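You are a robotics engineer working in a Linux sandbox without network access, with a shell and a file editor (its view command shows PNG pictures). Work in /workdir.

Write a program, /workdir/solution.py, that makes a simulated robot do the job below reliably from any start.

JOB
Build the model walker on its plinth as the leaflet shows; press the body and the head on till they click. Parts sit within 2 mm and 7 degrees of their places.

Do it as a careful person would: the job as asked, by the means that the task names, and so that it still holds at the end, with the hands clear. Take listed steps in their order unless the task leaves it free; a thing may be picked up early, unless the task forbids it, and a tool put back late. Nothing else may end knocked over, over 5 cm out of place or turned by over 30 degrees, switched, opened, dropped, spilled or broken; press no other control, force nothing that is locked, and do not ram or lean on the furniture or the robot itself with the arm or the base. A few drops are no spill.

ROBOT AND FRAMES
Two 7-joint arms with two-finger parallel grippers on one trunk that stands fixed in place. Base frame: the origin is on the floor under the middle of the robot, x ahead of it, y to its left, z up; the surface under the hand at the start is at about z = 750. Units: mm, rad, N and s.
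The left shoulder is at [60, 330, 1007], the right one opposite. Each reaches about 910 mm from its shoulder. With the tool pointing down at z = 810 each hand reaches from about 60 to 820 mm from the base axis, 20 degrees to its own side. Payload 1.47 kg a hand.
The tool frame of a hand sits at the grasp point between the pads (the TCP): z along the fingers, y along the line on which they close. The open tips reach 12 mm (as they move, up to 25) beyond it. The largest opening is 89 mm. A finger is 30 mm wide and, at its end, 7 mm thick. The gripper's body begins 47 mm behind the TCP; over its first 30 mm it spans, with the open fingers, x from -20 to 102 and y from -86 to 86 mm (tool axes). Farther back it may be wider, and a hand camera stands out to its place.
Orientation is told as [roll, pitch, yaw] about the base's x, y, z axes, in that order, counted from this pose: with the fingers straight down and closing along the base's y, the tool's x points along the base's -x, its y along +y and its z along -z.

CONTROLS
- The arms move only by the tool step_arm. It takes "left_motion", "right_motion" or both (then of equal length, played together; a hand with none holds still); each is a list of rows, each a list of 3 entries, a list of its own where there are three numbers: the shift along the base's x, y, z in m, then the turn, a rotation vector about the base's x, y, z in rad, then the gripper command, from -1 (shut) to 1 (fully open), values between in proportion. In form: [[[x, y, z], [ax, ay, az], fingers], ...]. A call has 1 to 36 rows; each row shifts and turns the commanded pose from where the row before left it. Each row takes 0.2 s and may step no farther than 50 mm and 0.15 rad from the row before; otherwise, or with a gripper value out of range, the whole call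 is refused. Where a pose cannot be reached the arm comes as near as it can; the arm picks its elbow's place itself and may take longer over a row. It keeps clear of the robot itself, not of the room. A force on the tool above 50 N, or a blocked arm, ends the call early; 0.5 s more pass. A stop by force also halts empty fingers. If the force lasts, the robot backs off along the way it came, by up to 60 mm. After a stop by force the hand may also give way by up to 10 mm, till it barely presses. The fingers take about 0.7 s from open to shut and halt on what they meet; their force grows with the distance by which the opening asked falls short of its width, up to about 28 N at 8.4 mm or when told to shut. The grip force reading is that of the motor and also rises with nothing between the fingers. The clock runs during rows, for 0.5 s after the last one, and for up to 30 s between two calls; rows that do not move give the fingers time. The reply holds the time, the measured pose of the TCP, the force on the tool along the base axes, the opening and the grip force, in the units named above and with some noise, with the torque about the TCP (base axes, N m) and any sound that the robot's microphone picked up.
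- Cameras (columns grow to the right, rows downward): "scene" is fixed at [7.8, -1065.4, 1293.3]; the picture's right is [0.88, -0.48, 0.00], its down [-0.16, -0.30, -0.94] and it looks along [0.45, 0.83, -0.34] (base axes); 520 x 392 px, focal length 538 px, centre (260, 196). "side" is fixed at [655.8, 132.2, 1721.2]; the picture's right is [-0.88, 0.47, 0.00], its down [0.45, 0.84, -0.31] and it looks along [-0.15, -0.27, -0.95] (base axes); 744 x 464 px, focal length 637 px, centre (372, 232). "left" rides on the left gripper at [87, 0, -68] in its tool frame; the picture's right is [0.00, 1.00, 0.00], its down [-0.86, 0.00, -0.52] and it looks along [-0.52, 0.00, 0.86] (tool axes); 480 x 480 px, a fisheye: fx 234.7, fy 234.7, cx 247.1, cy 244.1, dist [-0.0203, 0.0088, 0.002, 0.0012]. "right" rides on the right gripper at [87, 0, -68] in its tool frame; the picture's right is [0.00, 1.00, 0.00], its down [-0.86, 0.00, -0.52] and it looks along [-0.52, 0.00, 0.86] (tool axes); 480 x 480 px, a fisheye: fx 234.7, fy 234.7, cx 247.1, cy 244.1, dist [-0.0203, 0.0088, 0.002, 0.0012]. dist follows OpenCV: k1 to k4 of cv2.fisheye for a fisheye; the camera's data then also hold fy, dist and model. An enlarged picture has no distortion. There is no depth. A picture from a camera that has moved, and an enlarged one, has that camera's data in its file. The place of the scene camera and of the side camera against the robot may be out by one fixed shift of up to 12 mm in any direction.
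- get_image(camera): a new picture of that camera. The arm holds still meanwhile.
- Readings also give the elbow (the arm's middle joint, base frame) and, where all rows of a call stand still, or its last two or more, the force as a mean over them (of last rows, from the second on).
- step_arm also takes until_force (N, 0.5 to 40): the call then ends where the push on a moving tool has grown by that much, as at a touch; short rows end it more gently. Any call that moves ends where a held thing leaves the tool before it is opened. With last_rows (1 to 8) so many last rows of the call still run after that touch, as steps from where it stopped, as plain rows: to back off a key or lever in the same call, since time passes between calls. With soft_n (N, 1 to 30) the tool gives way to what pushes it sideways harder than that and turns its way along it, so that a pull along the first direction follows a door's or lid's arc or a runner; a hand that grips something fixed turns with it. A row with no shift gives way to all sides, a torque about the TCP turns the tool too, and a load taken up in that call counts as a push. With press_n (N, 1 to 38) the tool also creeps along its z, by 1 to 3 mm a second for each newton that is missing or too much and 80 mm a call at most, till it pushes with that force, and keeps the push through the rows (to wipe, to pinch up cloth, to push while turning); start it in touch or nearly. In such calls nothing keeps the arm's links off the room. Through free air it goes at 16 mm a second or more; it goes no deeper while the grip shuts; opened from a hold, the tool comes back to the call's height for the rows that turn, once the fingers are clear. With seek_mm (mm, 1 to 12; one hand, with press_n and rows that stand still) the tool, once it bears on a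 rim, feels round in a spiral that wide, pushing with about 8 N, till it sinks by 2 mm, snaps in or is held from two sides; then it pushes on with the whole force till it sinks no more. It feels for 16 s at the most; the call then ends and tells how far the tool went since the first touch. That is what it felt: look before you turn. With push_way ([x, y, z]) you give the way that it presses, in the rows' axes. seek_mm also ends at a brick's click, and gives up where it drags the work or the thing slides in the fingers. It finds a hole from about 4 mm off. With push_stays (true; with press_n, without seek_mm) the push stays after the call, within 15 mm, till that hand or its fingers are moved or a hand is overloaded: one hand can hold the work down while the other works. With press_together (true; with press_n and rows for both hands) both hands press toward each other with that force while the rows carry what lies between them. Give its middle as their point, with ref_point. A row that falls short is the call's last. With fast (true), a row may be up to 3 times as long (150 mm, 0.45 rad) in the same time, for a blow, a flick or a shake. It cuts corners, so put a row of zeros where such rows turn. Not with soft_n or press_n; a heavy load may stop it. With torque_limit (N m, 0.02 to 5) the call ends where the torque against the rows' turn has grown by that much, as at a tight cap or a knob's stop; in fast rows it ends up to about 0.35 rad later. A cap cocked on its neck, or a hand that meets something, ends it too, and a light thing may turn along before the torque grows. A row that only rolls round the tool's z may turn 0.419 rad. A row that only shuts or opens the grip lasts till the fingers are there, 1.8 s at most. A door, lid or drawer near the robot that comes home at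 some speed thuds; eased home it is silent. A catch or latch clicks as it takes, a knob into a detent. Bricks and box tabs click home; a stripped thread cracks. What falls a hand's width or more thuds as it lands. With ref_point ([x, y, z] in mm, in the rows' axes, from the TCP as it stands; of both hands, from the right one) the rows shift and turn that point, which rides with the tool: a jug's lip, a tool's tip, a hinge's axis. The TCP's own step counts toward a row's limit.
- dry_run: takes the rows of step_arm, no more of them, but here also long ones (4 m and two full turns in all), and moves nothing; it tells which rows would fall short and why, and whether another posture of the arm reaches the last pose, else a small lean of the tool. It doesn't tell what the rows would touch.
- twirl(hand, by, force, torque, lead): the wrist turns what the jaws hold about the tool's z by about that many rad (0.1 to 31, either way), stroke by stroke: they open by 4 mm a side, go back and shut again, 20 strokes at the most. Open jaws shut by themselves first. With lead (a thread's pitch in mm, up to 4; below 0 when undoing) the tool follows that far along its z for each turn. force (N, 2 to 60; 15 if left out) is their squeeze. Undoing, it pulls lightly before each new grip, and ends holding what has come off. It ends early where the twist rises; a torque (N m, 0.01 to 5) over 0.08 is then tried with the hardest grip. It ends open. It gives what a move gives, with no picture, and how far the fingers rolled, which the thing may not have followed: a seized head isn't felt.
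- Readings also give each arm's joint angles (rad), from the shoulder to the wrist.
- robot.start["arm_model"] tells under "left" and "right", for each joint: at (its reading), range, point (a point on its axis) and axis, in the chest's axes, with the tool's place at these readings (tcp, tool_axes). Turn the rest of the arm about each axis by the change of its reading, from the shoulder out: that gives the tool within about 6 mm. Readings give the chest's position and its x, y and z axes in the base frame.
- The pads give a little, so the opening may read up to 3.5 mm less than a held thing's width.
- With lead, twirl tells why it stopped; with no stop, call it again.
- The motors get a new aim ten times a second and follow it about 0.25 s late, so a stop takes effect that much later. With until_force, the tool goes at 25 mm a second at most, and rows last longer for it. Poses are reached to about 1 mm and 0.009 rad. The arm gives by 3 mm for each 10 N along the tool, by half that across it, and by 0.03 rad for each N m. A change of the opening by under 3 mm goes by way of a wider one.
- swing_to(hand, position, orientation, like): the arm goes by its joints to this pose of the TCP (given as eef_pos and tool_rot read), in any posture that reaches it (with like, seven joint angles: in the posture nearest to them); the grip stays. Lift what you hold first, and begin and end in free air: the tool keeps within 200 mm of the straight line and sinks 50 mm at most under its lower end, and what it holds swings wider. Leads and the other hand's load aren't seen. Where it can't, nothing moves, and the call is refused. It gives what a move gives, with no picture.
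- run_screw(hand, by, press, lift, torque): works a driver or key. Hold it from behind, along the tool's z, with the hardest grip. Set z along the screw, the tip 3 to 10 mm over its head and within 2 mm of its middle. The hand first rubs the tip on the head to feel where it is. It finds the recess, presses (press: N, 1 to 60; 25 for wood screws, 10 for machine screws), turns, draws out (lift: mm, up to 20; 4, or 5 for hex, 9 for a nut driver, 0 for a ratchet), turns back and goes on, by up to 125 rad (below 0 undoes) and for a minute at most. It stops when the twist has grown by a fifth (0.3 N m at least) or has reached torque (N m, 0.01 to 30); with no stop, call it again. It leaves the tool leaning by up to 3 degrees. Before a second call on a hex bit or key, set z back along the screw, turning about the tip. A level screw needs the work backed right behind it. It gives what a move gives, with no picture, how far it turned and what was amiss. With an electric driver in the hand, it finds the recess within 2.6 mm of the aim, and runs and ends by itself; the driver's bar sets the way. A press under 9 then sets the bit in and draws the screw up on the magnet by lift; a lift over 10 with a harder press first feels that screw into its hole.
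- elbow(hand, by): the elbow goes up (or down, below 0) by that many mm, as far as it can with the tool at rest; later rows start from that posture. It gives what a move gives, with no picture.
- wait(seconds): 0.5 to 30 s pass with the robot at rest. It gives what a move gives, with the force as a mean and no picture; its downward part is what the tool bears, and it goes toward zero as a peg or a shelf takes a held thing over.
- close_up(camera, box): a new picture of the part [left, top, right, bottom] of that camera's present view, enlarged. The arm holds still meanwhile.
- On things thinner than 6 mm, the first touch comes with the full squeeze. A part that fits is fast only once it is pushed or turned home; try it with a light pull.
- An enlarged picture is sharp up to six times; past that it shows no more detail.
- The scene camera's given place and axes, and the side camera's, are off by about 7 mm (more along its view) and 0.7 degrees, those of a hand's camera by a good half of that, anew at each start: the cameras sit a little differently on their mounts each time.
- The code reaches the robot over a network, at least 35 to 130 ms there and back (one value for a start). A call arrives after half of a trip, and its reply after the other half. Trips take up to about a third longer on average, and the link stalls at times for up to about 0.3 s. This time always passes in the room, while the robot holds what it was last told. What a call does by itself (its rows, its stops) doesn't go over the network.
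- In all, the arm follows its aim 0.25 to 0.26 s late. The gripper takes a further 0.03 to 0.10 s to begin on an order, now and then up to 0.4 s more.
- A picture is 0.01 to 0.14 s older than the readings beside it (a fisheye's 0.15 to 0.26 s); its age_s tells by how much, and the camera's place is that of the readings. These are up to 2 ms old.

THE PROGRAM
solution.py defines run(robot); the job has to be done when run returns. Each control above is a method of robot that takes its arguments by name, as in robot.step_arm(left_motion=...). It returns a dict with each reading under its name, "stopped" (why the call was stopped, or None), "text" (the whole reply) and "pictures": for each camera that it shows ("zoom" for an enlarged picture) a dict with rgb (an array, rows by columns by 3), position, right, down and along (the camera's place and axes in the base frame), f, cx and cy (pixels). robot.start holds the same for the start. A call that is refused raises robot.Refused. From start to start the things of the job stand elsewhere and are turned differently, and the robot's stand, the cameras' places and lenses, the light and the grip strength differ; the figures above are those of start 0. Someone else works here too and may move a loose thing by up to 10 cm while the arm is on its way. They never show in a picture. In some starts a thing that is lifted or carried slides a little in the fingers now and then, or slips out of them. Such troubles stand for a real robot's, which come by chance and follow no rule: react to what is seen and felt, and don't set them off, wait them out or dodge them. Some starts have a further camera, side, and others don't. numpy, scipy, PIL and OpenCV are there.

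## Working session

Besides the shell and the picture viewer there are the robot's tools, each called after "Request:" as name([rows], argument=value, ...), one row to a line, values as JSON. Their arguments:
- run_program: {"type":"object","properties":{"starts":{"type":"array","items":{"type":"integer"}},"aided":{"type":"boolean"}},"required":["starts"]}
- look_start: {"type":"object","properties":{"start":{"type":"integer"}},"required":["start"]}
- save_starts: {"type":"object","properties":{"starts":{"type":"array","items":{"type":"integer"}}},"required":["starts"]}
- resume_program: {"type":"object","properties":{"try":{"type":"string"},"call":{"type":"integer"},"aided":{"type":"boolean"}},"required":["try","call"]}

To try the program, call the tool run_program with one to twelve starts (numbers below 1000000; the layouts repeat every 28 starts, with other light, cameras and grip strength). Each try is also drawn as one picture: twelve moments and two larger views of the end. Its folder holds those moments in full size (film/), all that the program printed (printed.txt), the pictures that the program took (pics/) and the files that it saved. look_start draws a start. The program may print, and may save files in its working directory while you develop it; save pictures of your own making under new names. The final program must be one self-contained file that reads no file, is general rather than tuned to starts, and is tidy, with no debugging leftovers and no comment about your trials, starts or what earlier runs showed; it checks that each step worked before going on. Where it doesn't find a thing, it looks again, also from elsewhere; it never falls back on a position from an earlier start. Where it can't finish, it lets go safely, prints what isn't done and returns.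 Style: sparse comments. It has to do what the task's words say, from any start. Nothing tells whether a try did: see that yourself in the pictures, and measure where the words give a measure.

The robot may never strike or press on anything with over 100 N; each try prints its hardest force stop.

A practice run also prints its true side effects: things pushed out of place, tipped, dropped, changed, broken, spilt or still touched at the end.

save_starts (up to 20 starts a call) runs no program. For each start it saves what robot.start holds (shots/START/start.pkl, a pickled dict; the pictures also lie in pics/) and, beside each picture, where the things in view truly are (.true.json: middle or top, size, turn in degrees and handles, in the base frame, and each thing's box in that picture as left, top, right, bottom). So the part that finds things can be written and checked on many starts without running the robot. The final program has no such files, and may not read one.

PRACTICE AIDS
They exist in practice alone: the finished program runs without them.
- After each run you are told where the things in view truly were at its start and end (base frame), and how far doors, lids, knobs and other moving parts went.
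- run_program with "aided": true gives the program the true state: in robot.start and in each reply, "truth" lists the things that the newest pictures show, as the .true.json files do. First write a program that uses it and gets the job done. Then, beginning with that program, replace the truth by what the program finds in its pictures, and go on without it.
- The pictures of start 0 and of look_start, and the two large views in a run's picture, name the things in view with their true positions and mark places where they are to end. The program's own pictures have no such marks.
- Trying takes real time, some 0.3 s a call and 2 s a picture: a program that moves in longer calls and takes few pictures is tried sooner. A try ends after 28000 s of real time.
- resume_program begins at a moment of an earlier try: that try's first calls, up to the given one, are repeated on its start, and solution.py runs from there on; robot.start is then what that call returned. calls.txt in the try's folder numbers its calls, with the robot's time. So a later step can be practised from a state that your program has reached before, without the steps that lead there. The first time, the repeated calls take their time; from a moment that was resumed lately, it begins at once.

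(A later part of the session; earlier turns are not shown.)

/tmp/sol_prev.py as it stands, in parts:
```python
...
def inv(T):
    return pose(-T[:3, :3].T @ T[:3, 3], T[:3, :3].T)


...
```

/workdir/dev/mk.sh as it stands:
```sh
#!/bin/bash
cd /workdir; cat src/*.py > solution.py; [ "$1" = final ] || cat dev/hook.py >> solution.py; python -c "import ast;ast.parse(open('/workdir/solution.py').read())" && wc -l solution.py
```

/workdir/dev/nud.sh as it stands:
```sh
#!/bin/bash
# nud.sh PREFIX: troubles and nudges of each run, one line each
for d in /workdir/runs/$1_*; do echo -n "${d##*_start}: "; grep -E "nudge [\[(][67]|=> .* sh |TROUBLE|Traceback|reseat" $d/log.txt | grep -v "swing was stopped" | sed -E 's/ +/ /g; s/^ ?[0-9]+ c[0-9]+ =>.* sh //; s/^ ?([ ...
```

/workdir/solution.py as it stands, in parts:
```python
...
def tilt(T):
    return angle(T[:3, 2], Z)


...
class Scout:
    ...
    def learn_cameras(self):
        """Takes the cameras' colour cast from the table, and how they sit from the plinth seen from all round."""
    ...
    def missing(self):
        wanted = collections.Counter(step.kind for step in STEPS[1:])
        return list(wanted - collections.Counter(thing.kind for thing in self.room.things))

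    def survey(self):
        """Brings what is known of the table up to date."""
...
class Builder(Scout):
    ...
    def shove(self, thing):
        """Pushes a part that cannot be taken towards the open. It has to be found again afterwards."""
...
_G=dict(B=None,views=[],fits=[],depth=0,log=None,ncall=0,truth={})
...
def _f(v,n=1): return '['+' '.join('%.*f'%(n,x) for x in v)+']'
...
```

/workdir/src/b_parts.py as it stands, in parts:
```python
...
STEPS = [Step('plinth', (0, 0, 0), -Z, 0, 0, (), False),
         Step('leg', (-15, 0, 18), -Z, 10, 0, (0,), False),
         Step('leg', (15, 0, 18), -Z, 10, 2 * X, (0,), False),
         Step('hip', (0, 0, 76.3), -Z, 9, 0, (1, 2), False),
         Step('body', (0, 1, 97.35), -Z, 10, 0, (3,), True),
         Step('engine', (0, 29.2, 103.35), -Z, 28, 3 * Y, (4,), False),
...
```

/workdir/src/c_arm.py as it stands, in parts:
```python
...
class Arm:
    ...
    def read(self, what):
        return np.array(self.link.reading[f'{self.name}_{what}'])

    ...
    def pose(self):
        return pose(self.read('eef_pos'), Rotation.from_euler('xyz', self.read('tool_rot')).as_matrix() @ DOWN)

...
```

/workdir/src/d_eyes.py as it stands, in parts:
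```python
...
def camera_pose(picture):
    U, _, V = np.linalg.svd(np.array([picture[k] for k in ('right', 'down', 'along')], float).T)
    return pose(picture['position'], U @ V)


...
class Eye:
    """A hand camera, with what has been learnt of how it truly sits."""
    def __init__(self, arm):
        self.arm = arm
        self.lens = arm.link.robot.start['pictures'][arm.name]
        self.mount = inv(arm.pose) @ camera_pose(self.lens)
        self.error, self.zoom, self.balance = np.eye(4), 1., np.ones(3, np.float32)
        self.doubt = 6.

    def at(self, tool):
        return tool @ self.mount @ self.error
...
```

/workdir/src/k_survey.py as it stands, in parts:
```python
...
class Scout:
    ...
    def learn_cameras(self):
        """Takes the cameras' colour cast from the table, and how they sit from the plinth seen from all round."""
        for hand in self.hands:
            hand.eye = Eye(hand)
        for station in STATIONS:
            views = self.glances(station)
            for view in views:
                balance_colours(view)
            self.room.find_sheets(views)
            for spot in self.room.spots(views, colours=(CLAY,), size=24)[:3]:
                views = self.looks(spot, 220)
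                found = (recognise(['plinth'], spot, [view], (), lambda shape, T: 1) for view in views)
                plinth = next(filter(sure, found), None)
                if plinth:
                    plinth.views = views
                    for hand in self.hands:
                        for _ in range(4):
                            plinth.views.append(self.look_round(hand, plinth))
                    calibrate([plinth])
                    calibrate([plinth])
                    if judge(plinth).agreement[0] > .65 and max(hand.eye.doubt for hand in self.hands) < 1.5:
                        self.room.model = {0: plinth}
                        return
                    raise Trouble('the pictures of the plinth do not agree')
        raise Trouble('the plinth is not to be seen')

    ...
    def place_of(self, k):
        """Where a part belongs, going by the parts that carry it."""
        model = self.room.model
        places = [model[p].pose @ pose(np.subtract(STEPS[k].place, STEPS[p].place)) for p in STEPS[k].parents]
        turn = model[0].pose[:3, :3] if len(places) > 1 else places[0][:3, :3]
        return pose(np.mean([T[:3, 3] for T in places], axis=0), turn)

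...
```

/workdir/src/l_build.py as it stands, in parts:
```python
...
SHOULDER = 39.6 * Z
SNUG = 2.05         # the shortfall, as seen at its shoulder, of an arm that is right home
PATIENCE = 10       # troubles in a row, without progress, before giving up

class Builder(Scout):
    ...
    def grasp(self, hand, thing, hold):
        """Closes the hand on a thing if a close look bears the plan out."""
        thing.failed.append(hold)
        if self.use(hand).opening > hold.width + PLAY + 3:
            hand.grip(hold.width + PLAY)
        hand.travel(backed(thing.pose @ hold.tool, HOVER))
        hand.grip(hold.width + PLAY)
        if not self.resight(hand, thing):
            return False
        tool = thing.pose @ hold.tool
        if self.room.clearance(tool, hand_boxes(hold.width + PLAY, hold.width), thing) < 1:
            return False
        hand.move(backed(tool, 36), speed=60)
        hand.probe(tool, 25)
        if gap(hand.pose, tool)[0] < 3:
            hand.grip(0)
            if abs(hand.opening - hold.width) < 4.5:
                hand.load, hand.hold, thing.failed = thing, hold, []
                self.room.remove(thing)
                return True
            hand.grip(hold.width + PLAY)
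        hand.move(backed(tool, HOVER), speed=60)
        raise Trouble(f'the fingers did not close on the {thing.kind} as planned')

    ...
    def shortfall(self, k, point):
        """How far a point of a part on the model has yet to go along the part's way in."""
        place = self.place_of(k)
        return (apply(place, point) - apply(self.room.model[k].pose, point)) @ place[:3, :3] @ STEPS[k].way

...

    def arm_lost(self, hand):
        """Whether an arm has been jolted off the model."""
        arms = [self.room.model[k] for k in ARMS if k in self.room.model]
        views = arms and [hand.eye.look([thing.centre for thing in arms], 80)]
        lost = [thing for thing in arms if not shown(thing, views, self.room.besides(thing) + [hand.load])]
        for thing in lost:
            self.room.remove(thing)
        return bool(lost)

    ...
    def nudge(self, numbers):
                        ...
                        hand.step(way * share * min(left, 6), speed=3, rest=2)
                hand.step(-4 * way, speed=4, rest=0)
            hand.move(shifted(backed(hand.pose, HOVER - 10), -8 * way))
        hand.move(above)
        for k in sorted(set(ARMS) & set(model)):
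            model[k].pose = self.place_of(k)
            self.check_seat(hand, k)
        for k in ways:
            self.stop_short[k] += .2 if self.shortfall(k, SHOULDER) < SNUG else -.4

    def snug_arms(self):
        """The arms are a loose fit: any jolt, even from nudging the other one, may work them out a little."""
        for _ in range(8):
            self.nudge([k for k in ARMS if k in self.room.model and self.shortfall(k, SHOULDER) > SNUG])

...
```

View /tmp/v109.png

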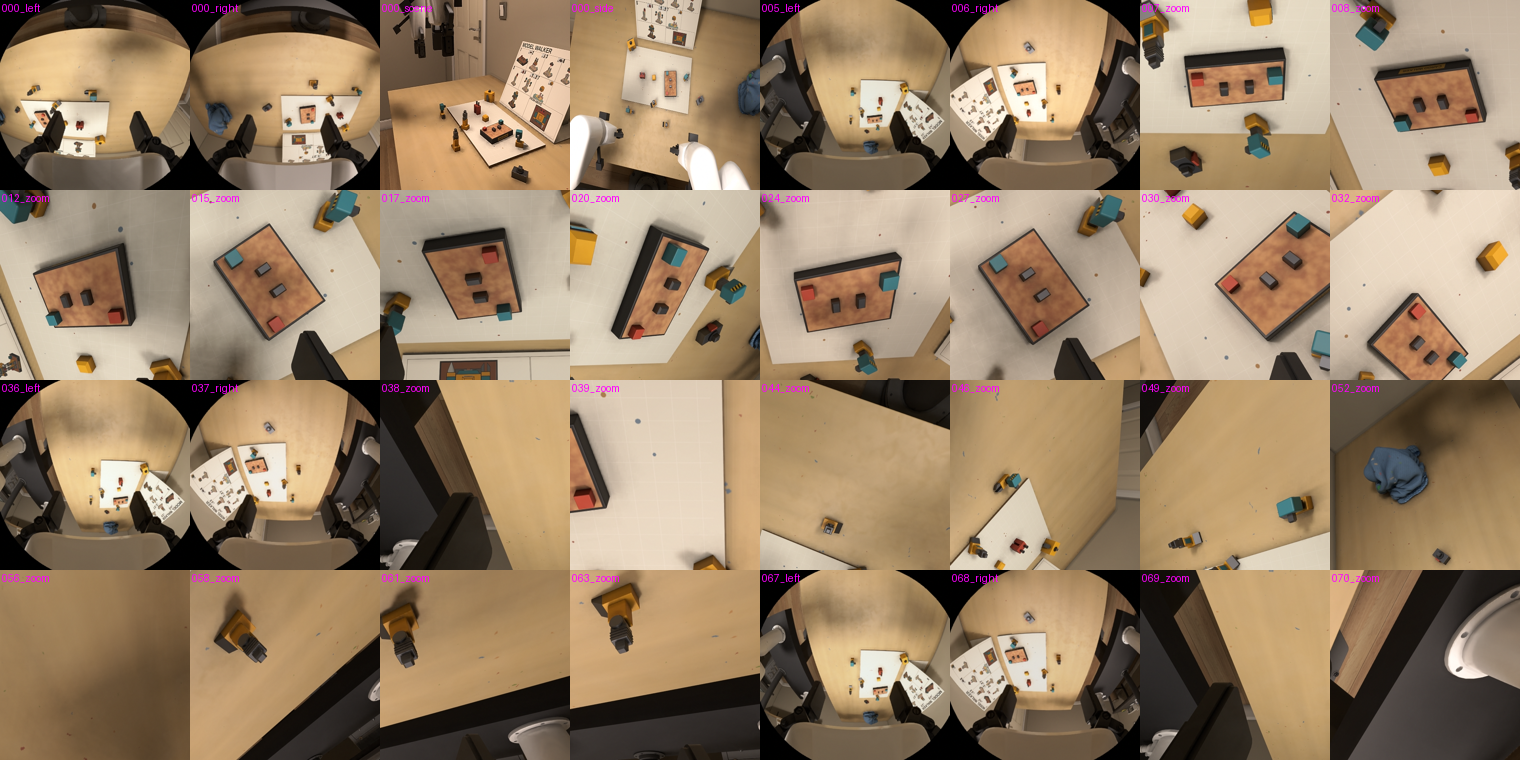

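```bash
cd /workdir && python - <<'E'
p='src/d_eyes.py'; s=open(p).read()
s=s.replace("""        self.mount = inv(arm.pose) @ camera_pose(self.lens)
        self.error,""","""        self.mount = inv(arm.pose) @ camera_pose(self.lens)
        self.forget()

    def forget(self):
        self.error,""")
open(p,'w').write(s)
p='src/k_survey.py'; s=open(p).read()
s=s.replace("            hand.eye = Eye(hand)\n","            hand.eye.forget()\n")
open(p,'w').write(s)
E
grep -n "Eye(\|robot.start\|forget" src/*.py; dev/nud.sh 052 | grep -v "^109" | sed -E 's/ [0-9]+ c[0-9]+ reseat/ R/g; s/the fingers did not close on/nc/g'; echo; grep -E "grasp|set_down|TROUBLE|recog body" runs/052_start113/log.txt | awk '$1>230 && $1<600' | sed -E 's/ +/ /g; s/ v \[.*//' | cut -c1-110 | head -24
```

```text
src/c_arm.py:53:        self.robot, self.reading, self.heard = robot, robot.start, []
src/c_arm.py:70:        start = link.robot.start
src/d_eyes.py:38:        self.lens = arm.link.robot.start['pictures'][arm.name]
src/d_eyes.py:40:        self.forget()
src/d_eyes.py:42:    def forget(self):
src/j_hand.py:14:        self.room, self.eye = room, Eye(self)
src/k_survey.py:90:            hand.eye.forget()
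106: 3.3  392 ! swing_to was refused: it found no way there  392 ! swing_to was refused: it found no way there  396 ! swing_to was refused: it found no way there 2.3 N67  479 ! the claw is not seen on the model 2.8 N67 1.8 0.9 
107:  194 ! nc the leg as pla  293 ! the body is not where it was  404 ! nc the claw as pl 3.1  472 ! nc the drill as p 3.2 N67 2.2 1.5 N6 1.9 2.2 N7 2.1 2.2 N67 2.1 1.4 N6 1.8 2.3 N7 2.6 1.3 N6 1.7 2.2 N7 1.9 2.1 N7 2.2 1.5 N67 2.6 1.7 N6 1.9 2.1 N7 2.1 1.4 N6 1.3 1.0 
108:  316 ! swing_to was refused: it found no way there 3.7 3.1 N67 2.8 2.2 N67 1.4 1.5 N67 1.9 1.2 
110: 2.9 2.9 N67 1.7 1.5 N67 2.7 1.7 N6 1.8 1.9 
112: 4.1  R 6 N6 2.0  459 ! the drill is not seen on the model  500 ! nc the drill as p 3.2 N67 1.3 0.5 N67 1.9 2.0 
113:  257 ! the body has left the fingers  342 ! the body has left the fingers  373 ! the body has left the fingers  407 ! swing_to was refused: it found no way there 2.6  543 ! swing_to was refused: it found no way there 2.7 N67 2.1 2.0 N6 1.5 2.2 N7 2.7 1.9 N6 1.9 2.3 N7 2.5 1.8 N6 1.6 2.2 N7 2.0 2.1 N7 2.4 2.0 N6 2.3 2.2 N67 2.2 1.9 N6 2.5 1.7 N6 1.7 2.0 
114:  122 ! nc the plinth as  2.0 2.7 N67 1.8 1.4  504 ! swing_to was refused: it found no way there N67 1.8 1.0 
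115:  120 ! the plinth has left the fingers 3.3  486 ! the drill is not where it was 3.3 N67 2.1 1.1 N6 1.8 1.3 N67 2.4 1.1 N6 1.9 0.9 
116:  345 ! swing_to was refused: it found no way there  345 ! swing_to was refused: it found no way there  422 ! swing_to was refused: it found no way there 3.3 3.2 N67 2.7 0.9 N6 2.0 1.2 N67 2.1 1.0 N6 1.7 1.7 
139:  289 ! the body is not where it was 2.4 2.6 N67 1.7 1.1 N67 3.2 1.6 N6 1.6 2.4 N7 1.5 1.4 
145: 3.3 3.5 N67 2.1 1.7 N6 2.6 1.6 N6 2.2 2.2 N67 2.9 1.3 N6 1.5 1.6 N7 2.9 1.1 N6 3.1 1.9 N6 2.4 2.1 N67 3.2 1.0 N6 2.0 1.4 

 241 c142 grasp left body w50.1 slant 35 tip [-0 -2 23] flaw 0.34
 257 c150 TROUBLE the body has left the fingers
 263 c160 #51 recog body [736 223 779] ag 85/48 DOUBT riv []
 263 c166 #55 recog body [670 -621 787] ag 38/10 DOUBT riv [18]
 263 c167 #56 recog body [684 -577 784] ag 36/15 DOUBT riv []
 263 c168 #57 recog body [608 -623 772] ag 34/16 DOUBT riv [14]
 263 c169 #58 recog body [713 -656 774] ag 32/18 DOUBT riv []
 263 c185 #67 recog body [736 223 779] ag 85/48 DOUBT riv []
 325 c188 #68 recog body [735 223 780] ag 85/64 riv []
 325 c188 grasp left body w50.1 slant 35 tip [-0 -2 23] flaw 0.34
 342 c196 TROUBLE the swing was stopped: stopped (left hand): the held thing left the tool; the commanded pose
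 342 c196 TROUBLE the body has left the fingers
 347 c205 #75 recog body [677 287 775] ag 83/66 riv []
 347 c205 grasp left body w50.1 slant 62 tip [-0 -10 13] flaw 0.44
 373 c213 TROUBLE the body has left the fingers
 382 c222 #82 recog body [666 271 774] ag 84/56 riv []
 382 c222 grasp left body w50.1 slant 61 tip [-0 -10 13] flaw 0.44
 407 c233 TROUBLE swing_to was refused: it found no way there; nothing moved
 432 c255 grasp right engine w34.0 slant 0 tip [0 12 18] flaw 0.67
 479 c286 grasp right claw w24.0 slant 29 tip [-21 -0 34] flaw 0.76
 524 c318 grasp left drill w24.0 slant 58 tip [12 -0 25] flaw 0.78
 543 c329 TROUBLE swing_to was refused: it found no way there; nothing moved
```

```bash
cd /workdir && awk '$1>=425 && $1<=490' runs/052_start106/log.txt | grep -v "check_seat" | sed -E 's/ +/ /g; s/ v \[.*//; s/stopped in row.*/STOP/' | cut -c1-110 | head -24; echo; awk '$1>=490 && $1<=570' runs/052_start145/log.txt | grep -v "check_seat\|step" | sed -E 's/ +/ /g; s/ v \[.*//' | cut -c1-110 | head -26
```

```text
 429 c272 push_home [14.8 -0.3 -0.2]
 432 c273 step [-16.0 4.4 0.1] uf 3.5 -> [565.8 -119.4 901.6] F [0.9 0.8 0.6] op 24.0 
 434 c275 #98 track drill [551 -128 871] ag 0/0 DOUBT moved 2.2/0.0
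 434 c275 #99 track drill [551 -128 871] ag 0/0 DOUBT moved 2.2/0.0
 434 c276 => True [1.5 -0.2 0.0]
 440 c280 #100 track body [525 -107 882] ag 86/87 moved 0.2/0.6
 440 c281 #101 track drill [550 -130 870] ag 74/84 moved 1.5/3.5
 440 c281 => [1.4 0.2 -1.5] 3.3 deg sh 2.3
 440 c281 nudge (6, 7)
 450 c285 #102 track body [524 -107 882] ag 92/85 moved 1.1/0.4
 456 c287 step [0.6 -0.4 -59.4] uf 5 -> [448.2 -113.0 906.0] F [0.4 -0.1 0.6] op 39.7 
 457 c288 step [7.3 -2.1 -1.0] uf 4 -> [456.1 -115.1 905.8] F [0.5 0.1 -0.5] op 39.7 
 470 c294 step [-0.7 0.4 -61.0] uf 5 -> [583.3 -151.7 904.8] F [0.4 -0.2 0.3] op 39.7 
 471 c295 step [-5.6 1.9 0.3] uf 4 -> [578.1 -149.4 904.7] F [-0.3 -0.7 0.0] op 39.7 
 479 c301 #103 track body [524 -106 882] ag 92/85 moved 0.3/0.2
 479 c302 #104 track claw [494 -110 873] ag -28/21 DOUBT moved 2.8/4.1
 479 c302 TROUBLE the claw is not seen on the model
 479 c302 survey 

 491 c299 #101 track drill [616 2 872] ag 83/76 moved 0.7/0.1
 491 c299 #102 track drill [616 2 872] ag 83/76 moved 0.9/0.7
 495 c303 => True [0.8 0.0 0.3]
 500 c307 #103 track body [583 -5 881] ag 91/88 moved 2.2/0.5
 500 c308 #104 track drill [617 1 869] ag 82/79 moved 2.3/4.9
 500 c308 => [2.6 0.1 -1.1] 4.7 deg sh 3.5
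 500 c308 nudge (6, 7)
 509 c312 #105 track body [585 -5 881] ag 90/81 moved 2.1/0.6
 539 c328 #106 track body [585 -5 882] ag 90/84 moved 0.9/0.3
 539 c329 #107 track claw [569 -34 871] ag 73/76 moved 1.6/2.8
 539 c329 => [-1.3 -0.1 -0.8] 2.8 deg sh 2.1
 539 c330 #108 track body [585 -5 881] ag 91/83 moved 0.3/0.1
 539 c331 #109 track drill [618 0 870] ag 73/86 moved 1.4/3.0
 539 c331 => [0.9 -0.1 -1.1] 3.0 deg sh 1.7
 539 c331 nudge [6]
 541 c333 #110 track body [585 -4 881] ag 88/77 moved 1.4/0.6
 557 c342 #111 track body [586 -4 881] ag 90/81 moved 0.8/0.4
 557 c343 #112 track claw [569 -33 871] ag 76/79 moved 2.1/2.2
 557 c343 => [-2.0 -0.4 0.2] 2.2 deg sh 2.6
 557 c344 #113 track body [586 -4 881] ag 89/81 moved 0.4/0.0
 557 c345 #114 track drill [618 1 870] ag 73/83 moved 1.1/3.6
 557 c345 => [0.7 -0.4 -0.7] 3.6 deg sh 1.6
 557 c345 nudge [6]
 557 c346 #115 track body [586 -4 881] ag 89/79 moved 0.1/0.0
```

```bash
cd /workdir && cat > /tmp/sn.py <<'E'
import re,glob,numpy as np
R={'claw':[],'drill':[]}
for f in glob.glob('/workdir/runs/05[12]_*/log.txt'):
    kind=None; nud=None
    for l in open(f):
        m=re.search(r'track (claw|drill)',l)
        if m: kind=m[1]
        m=re.search(r'nudge [\[(]([67, ]+)',l)
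        if m: nud=m[1]
        if 'attach' in l: nud=None
        m=re.search(r'=> \[(\S+) (\S+) (\S+)\] (\S+) deg sh (\S+)',l)
        if m and nud:
            x,sh=abs(float(m[1])),float(m[5]); lean=(sh-x)/(39.6-25.1)*30
            R[kind].append((sh,lean,('6' if kind=='claw' else '7') in nud))
bins=np.arange(0,3.7,.25)
print('bins      ',*['%3.1f'%b for b in bins[:-1]])
for k,v in R.items():
    v=np.array(v)
    for own in (1,0):
        w=v[v[:,2]==own]
        for n,x in (('sh  ',w[:,0]),('lean',w[:,1]),('mean',w[:,:2].mean(1))): print(k[0],'own' if own else 'oth',n,*['%3d'%c for c in np.histogram(np.clip(x,0,3.4),bins)[0]])
E
python /tmp/sn.py
```

```text
bins       0.0 0.2 0.5 0.8 1.0 1.2 1.5 1.8 2.0 2.2 2.5 2.8 3.0 3.2
c own sh     0   0   1   2   2   8  20  18  19   7   7   2   5   1
c own lean   6   1   3   8  30  20  10   6   3   5   0   0   0   0
c own mean   1   0   3   2   8  23  24  15   6   7   3   0   0   0
c oth sh     1   0   1   0   1   0   4   2   6   1   4   1   1   0
c oth lean   1   1   0   0   5   8   3   2   2   0   0   0   0   0
c oth mean   1   0   1   0   0   5   3   7   3   1   1   0   0   0
d own sh     0   0   3   3  14  17  13   6   8   1   0   0   2   0
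d own lean   3   0   1   0  14  10  16   5   2  13   3   0   0   0
d own mean   1   0   1   3   8  24  10   6   8   5   0   1   0   0
d oth sh     0   1   0   1   3   5   9   5  13   5   1   0   0   0
d oth lean   2   0   0   0   1   3   5   5   4  15   4   3   1   0
d oth mean   1   0   0   1   2   4   5   5  12  11   1   1   0   0
```

```bash
cd /workdir && python - <<'E'
p='src/l_build.py'; s=open(p).read()
s=s.replace("""SNUG = 2.05         # the shortfall, as seen at its shoulder, of an arm that is right home
""","")
s=s.replace('''    def arm_lost(self, hand):''','''    def snug(self, k):
        """Whether an arm is right home. It hangs from its peg, so its lean tells as much as the gap at its shoulder."""
        lean = -self.room.model[k].pose[:3, 2] @ self.place_of(k)[:3, :3] @ STEPS[k].way
        return self.shortfall(k, SHOULDER) + 30 * lean < 4.1

    def arm_lost(self, hand):''')
s=s.replace(".2 if self.shortfall(k, SHOULDER) < SNUG else -.4",".2 if self.snug(k) else -.4")
s=s.replace("and self.shortfall(k, SHOULDER) > SNUG])","and not self.snug(k)])")
open(p,'w').write(s)
E
grep -n "SNUG\|snug" src/l_build.py; dev/mk.sh; cp -r src bak/src_053
```

```text
251:    def snug(self, k):
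360:            self.snug_arms()
399:            self.stop_short[k] += .2 if self.snug(k) else -.4
401:    def snug_arms(self):
404:            self.nudge([k for k in ARMS if k in self.room.model and not self.snug(k)])
449:                self.snug_arms()
2296 solution.py
```

Request:
run_program(starts=[109,113,137,118], aided=false)

```text
start 109: the program ran to its end; ended at 884 s after 553 calls; force stops 0; side effects: none; picture: runs/053_start109/film.png
truly, at the start (base frame, mm): display plinth middle [691.0, -148.0, 775.0], turned 9.0 degrees; walker leg middle [507.0, -139.0, 783.0], turned -178.0 degrees; walker leg middle [585.0, -42.0, 792.0], turned -148.0 degrees; walker hip block middle [649.0, -365.0, 765.0], turned 125.0 degrees; engine pack middle [698.0, 55.0, 782.0], turned -84.0 degrees; claw arm middle [536.0, 113.0, 775.0], turned -1.0 degrees; drill arm middle [735.0, -263.0, 784.0], turned 43.0 degrees; walker body middle [827.0, 156.0, 785.0], turned 119.0 degrees; walker head middle [703.0, -27.0, 769.0], turned 102.0 degrees; cream project board middle [705.0, -50.0, 754.0], turned -90.0 degrees
truly, at the end (base frame, mm): display plinth middle [465.0, -16.0, 766.0], turned 9.0 degrees; walker leg middle [481.0, -19.0, 801.0], turned 9.0 degrees; walker leg middle [451.0, -24.0, 801.0], turned 9.0 degrees; walker hip block middle [466.0, -19.0, 841.0], turned 8.0 degrees; engine pack middle [461.0, 12.0, 876.0], turned 9.0 degrees; claw arm middle [438.0, -33.0, 862.0], turned 8.0 degrees; drill arm middle [496.0, -26.0, 862.0], turned 8.0 degrees; walker body middle [465.0, -16.0, 873.0], turned 9.0 degrees; walker head middle [465.0, -16.0, 902.0], turned 9.0 degrees
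Taking stock, as the fingers did not close on the head as planned.
Taking stock, as the drill is not to be seen.
The walker is built.

start 113: the program ran to its end; ended at 713 s after 440 calls; force stops 0; side effects: none; picture: runs/053_start113/film.png
truly, at the start (base frame, mm): display plinth middle [543.0, -106.0, 775.0], turned -162.0 degrees; walker leg middle [557.0, 180.0, 792.0], turned -1.0 degrees; walker leg middle [731.0, -211.0, 792.0], turned 160.0 degrees; walker hip block middle [590.0, -288.0, 772.0], turned -135.0 degrees; engine pack middle [564.0, 2.0, 782.0], turned -44.0 degrees; claw arm middle [739.0, -63.0, 784.0], turned -106.0 degrees; drill arm middle [492.0, 80.0, 761.0], turned 5.0 degrees; walker body middle [738.0, 224.0, 780.0], turned -7.0 degrees; walker head middle [648.0, 292.0, 760.0], turned -178.0 degrees; cream project board middle [648.0, -43.0, 754.0], turned -95.0 degrees
truly, at the end (base frame, mm): display plinth middle [543.0, -106.0, 775.0], turned -162.0 degrees; walker leg middle [528.0, -106.0, 810.0], turned -162.0 degrees; walker leg middle [556.0, -96.0, 810.0], turned -162.0 degrees; walker hip block middle [543.0, -104.0, 850.0], turned -162.0 degrees; engine pack middle [553.0, -134.0, 885.0], turned -161.0 degrees; claw arm middle [568.0, -85.0, 871.0], turned -162.0 degrees; drill arm middle [512.0, -102.0, 871.0], turned -162.0 degrees; walker body middle [544.0, -107.0, 882.0], turned -161.0 degrees; walker head middle [544.0, -106.0, 911.0], turned -162.0 degrees
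Taking stock, as the leg has left the fingers.
The walker is built.

start 137: the program ran to its end; ended at 581 s after 392 calls; force stops 0; side effects: none; picture: runs/053_start137/film.png
truly, at the start (base frame, mm): display plinth middle [691.0, -148.0, 775.0], turned 9.0 degrees; walker leg middle [507.0, -139.0, 783.0], turned -178.0 degrees; walker leg middle [585.0, -42.0, 792.0], turned -148.0 degrees; walker hip block middle [649.0, -365.0, 765.0], turned 125.0 degrees; engine pack middle [698.0, 55.0, 782.0], turned -84.0 degrees; claw arm middle [536.0, 113.0, 775.0], turned -1.0 degrees; drill arm middle [735.0, -264.0, 784.0], turned 43.0 degrees; walker body middle [827.0, 156.0, 785.0], turned 119.0 degrees; walker head middle [703.0, -27.0, 769.0], turned 102.0 degrees
truly, at the end (base frame, mm): display plinth middle [463.0, -17.0, 766.0], turned 9.0 degrees; walker leg middle [478.0, -19.0, 801.0], turned 8.0 degrees; walker leg middle [449.0, -24.0, 801.0], turned 9.0 degrees; walker hip block middle [463.0, -18.0, 841.0], turned 9.0 degrees; engine pack middle [459.0, 13.0, 876.0], turned 8.0 degrees; claw arm middle [435.0, -33.0, 862.0], turned 9.0 degrees; drill arm middle [494.0, -26.0, 862.0], turned 9.0 degrees; walker body middle [463.0, -16.0, 873.0], turned 8.0 degrees; walker head middle [463.0, -16.0, 902.0], turned 8.0 degrees
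Taking stock, as the engine has left the fingers.
The walker is built.

start 118: the program ran to its end; ended at 729 s after 508 calls; force stops 0; side effects: none; picture: runs/053_start118/film.png
truly, at the start (base frame, mm): display plinth middle [501.0, -91.0, 775.0], turned -92.0 degrees; walker leg middle [595.0, 56.0, 792.0], turned 6.0 degrees; walker leg middle [420.0, -328.0, 783.0], turned 52.0 degrees; walker hip block middle [672.0, -158.0, 774.0], turned 120.0 degrees; engine pack middle [630.0, 4.0, 782.0], turned -1.0 degrees; claw arm middle [690.0, 65.0, 784.0], turned -46.0 degrees; drill arm middle [580.0, -259.0, 784.0], turned -119.0 degrees; walker body middle [673.0, -83.0, 785.0], turned 106.0 degrees; walker head middle [583.0, -354.0, 769.0], turned -90.0 degrees
truly, at the end (base frame, mm): display plinth middle [501.0, -91.0, 775.0], turned -92.0 degrees; walker leg middle [497.0, -76.0, 810.0], turned -92.0 degrees; walker leg middle [496.0, -106.0, 810.0], turned -93.0 degrees; walker hip block middle [500.0, -91.0, 850.0], turned -91.0 degrees; engine pack middle [531.0, -92.0, 885.0], turned -92.0 degrees; claw arm middle [490.0, -61.0, 871.0], turned -92.0 degrees; drill arm middle [487.0, -120.0, 871.0], turned -92.0 degrees; walker body middle [502.0, -91.0, 882.0], turned -92.0 degrees; walker head middle [502.0, -91.0, 911.0], turned -92.0 degrees
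The walker is built.
```

```bash
cd /workdir; dev/nud.sh 053 | sed -E 's/ [0-9]+ c[0-9]+ reseat/ R/g; s/the fingers did not close on/nc/g; s/[0-9]+ ! swing_to was refused: it found no way there//g'; cat > dev/e9.py <<'E'

def run(robot):
    _G['log']=open('log.txt','w')
    P={h:robot.get_image(camera=h) for h in('left','right')}
    robot.start.update({k:v for k,v in P['right'].items() if k!='pictures'}); robot.start['pictures']={h:P[h]['pictures'][h] for h in P}
    try:
        B=Builder(robot)
        for _ in range(2):
            B.room.model={}; B.learn_cameras()
            print(_f(B.room.model[0].centre),[(_f(h.eye.error[:3,3]),round(float(h.eye.zoom),4)) for h in B.hands])
        B.survey(); print('missing',B.missing())
        for kind in ('drill','head','engine','leg'):
            t=[t for t in B.room.loose if t.kind==kind][0]; c=t.centre; old=set(B.room.loose)
            B.shove(t); gone=t not in B.room.loose; B.survey()
            print(kind,gone,_f(c,0),'->',[(n.kind,_f(n.centre,0),int(np.degrees(tilt(n.pose)))) for n in B.room.loose if n not in old],B.missing())
    except Exception: print(_tb.format_exc()[-600:])
E
dev/mk.sh; cat dev/e9.py >> solution.py
```

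```text
109: 3.0 3.1 N67 2.2 1.2  488 ! nc the head as pl  633 ! the drill is not to be seen 2.2 N67 2.7 0.7 N6 1.8 1.5  R 8 N67 2.3 1.1 
113:  187 ! the leg has left the fingers   2.8 4.4 N67 3.7 2.9 N67 2.5 1.3 N67 2.8 1.2 
118: 3.3 3.0 N67 3.2 1.3 N6 1.6 2.2 N7 2.6 1.4 N6 2.0 2.3 N7 2.7 1.9 N6 2.0 2.2 N7 2.9 1.8 N6 2.1 2.0 N7 2.2 2.4 N67 2.4 2.4 N67 3.1 1.1 N6 2.0 2.2 N7 1.9 1.1 
137:  287 ! the engine has left the fingers 2.3 4.2 N67 2.2 2.5 N7 2.0 1.1 N67 1.6 0.9 
2296 solution.py
```

Request:
resume_program(try="053_start137", call=2, aided=false)

```text
start 137: the program ran to its end; ended at 263 s after 136 calls; force stops 0; side effects: none; picture: runs/054_start137/film.png
truly, at the start (base frame, mm): display plinth middle [691.0, -148.0, 775.0], turned 9.0 degrees; walker leg middle [507.0, -139.0, 783.0], turned -178.0 degrees; walker leg middle [585.0, -42.0, 792.0], turned -148.0 degrees; walker hip block middle [649.0, -365.0, 765.0], turned 125.0 degrees; engine pack middle [698.0, 55.0, 782.0], turned -84.0 degrees; claw arm middle [536.0, 113.0, 775.0], turned -1.0 degrees; drill arm middle [735.0, -264.0, 784.0], turned 43.0 degrees; walker body middle [827.0, 156.0, 785.0], turned 119.0 degrees; walker head middle [703.0, -27.0, 769.0], turned 102.0 degrees
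truly, at the end (base frame, mm): display plinth middle [691.0, -148.0, 775.0], turned 9.0 degrees; walker leg middle [490.0, -100.0, 783.0], turned -178.0 degrees; walker leg middle [585.0, -42.0, 792.0], turned -148.0 degrees; walker hip block middle [649.0, -365.0, 765.0], turned 125.0 degrees; engine pack middle [681.0, 60.0, 782.0], turned -110.0 degrees; claw arm middle [536.0, 113.0, 775.0], turned -1.0 degrees; drill arm middle [713.0, -281.0, 770.0], turned 40.0 degrees; walker body middle [827.0, 156.0, 785.0], turned 119.0 degrees; walker head middle [667.0, -41.0, 769.0], turned 112.0 degrees
[691.5 -147.9 775.6] [('[2.8 -1.6 5.4]', 1.0), ('[2.6 -2.0 3.7]', 1.0004)]
[692.0 -147.7 774.7] [('[2.2 -1.4 6.0]', 1.0004), ('[1.7 -3.2 3.6]', 1.001)]
missing []
drill True [737 -264 783] -> [('drill', '[715 -282 769]', 74)] []
head True [704 -26 769] -> [('head', '[669 -40 769]', 0)] []
engine True [700 56 782] -> [('engine', '[682 60 782]', 0)] []
leg True [508 -139 782] -> [('leg', '[491 -100 782]', 0)] []
```

```bash
cd /workdir; cat > /tmp/fin.py <<'E'
import numpy as np
# start, body yaw, claw xy, drill xy, body xy
D="""106 -15 493 -112 549 -128 525 -107
107 -87 383 -189 385 -248 398 -217
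108 82 481 127 489 185 471 158
110 -160 476 -55 420 -73 452 -77
112 76 566 36 582 93 561 68
113 -162 566 -86 510 -102 543 -107
114 75 548 -4 565 53 543 28
115 -175 468 -131 409 -135 440 -147
116 -11 434 -142 492 -155 466 -135
139 -95 442 51 436 -7 453 21
145 37 570 -32 618 3 585 -4
109b 9 438 -33 496 -26 465 -16
113b -161 568 -85 512 -102 544 -107
137 8 435 -33 494 -26 463 -16
118 -92 490 -61 487 -120 502 -91"""
o=[]
for l in D.split('\n'):
    n,*v=l.split(); y,*v=map(float,v); a=np.radians(y); R=np.array([[np.cos(a),-np.sin(a)],[np.sin(a),np.cos(a)]]); c,d,b=np.reshape(v,(3,2))
    c=(c-b)@R-(-28.45,-13.45); d=(d-b)@R-(28.45,-15.0); o.append([*c,*d]); print(n,c.round(1),d.round(1),end=' | ')
print('\nmean',np.mean(o,0).round(2),'sd',np.std(o,0).round(2))
E
python /tmp/fin.py; awk '$1>=660' runs/053_start113/log.txt | grep -E "=> \[" | sed -E 's/ +/ /g'
```

```text
106 [-1.2  0.3] [0.2 0.9] | 107 [-0.3 -0.1] [1.8 0.4] | 108 [-0.9 -0.8] [0.8 0.9] | 110 [-1.6  1. ] [0.3 0.3] | 112 [-1.4  0.9] [0.9 0.7] | 113 [0.1 0.6] [1.4 0. ] | 114 [-1.2  0.3] [1.4 0.2] | 115 [-0.8 -0. ] [1.4 0.3] | 116 [-1.6  0.5] [0.9 0.3] | 139 [-0.5 -0.1] [0.9 0.5] | 145 [-0.4  0.1] [2.1 0.7] | 109b [-0.9  0.9] [0.6 0.3] | 113b [-1.4  0.5] [ 0.2 -0.1] | 137 [-1.6  0.5] [0.9 0.8] | 118 [-1.1  0.4] [1.1 1. ] | 
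mean [-0.99  0.33  0.98  0.49] sd [0.51 0.44 0.55 0.33]
 709 c437 => [-2.2 0.2 0.2] 2.3 deg sh 2.8
 709 c439 => [0.2 -0.2 -0.7] 3.7 deg sh 1.2
```

```bash
cd /workdir && dev/mk.sh final && wc -l solution.py && python3 -c "import ast;ast.parse(open('solution.py').read());print('ok')" && diff <(cat src/*.py) solution.py && echo same && grep -n "open(\|pickle\|truth\|log(" solution.py | head
```

```text
2196 solution.py
2196 solution.py
ok
same
570:    level = np.log(((np.arange(64) + .5) / 3.5) ** 2 + 10).astype(np.float32)
1006:        blue = cv2.GaussianBlur(np.log(colours[..., 2] + 10), (0, 0), .8)
```

```bash
cd /workdir && cat dev/score.py && cat dev/mk.sh
```

```text
"""score.py RUN...: true end state of each part in the plinth's frame, from the last truths the hook saw (aided) or from pasted text"""
import sys,re,numpy as np
C={'leg':(0,-5.1,33.7),'hip':(0,-2,15.55),'body':(0,-.15,26.15),'engine':(0,.2,23.6),'claw':(5.55,-12.6,25.3),'drill':(-5.55,-14.15,24.95),'head':(0,-.6,10.65)}
P={'leg':[(-15,0,18),(15,0,18)],'hip':[(0,0,76.3)],'body':[(0,1,97.35)],'engine':[(0,29.2,103.35)],'claw':[(-34,0,88.25)],'drill':[(34,0,88.25)],'head':[(0,.5,141.55)]}
def score(line):
    T=[(n.strip(),np.array(eval(c)),float(y)) for n,c,y in re.findall(r'([a-z ]+) middle (\[[^\]]*\]), turned (-?[\d.]+)',line)]
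    _,c0,y0=[t for t in T if 'plinth' in t[0]][0]; a=np.radians(y0); R=np.array([[np.cos(a),-np.sin(a),0],[np.sin(a),np.cos(a),0],[0,0,1]]); o=c0-[0,0,16.1]; out=[]
    for n,c,y in T:
        k=[k for k in C if k in n]
        if k:
            d=min((R.T@(c-o)-np.add(p,C[k[0]]) for p in P[k[0]]),key=np.linalg.norm); out.append('%s(%.1f %.1f %.1f|%d)'%(k[0],*d,(y-y0+180)%360-180))
    return ' '.join(out)
if __name__=='__main__':
    for l in sys.stdin:
        if 'middle' in l: print(score(l))
#!/bin/bash
cd /workdir; cat src/*.py > solution.py; [ "$1" = final ] || cat dev/hook.py >> solution.py; python -c "import ast;ast.parse(open('/workdir/solution.py').read())" && wc -l solution.py
```

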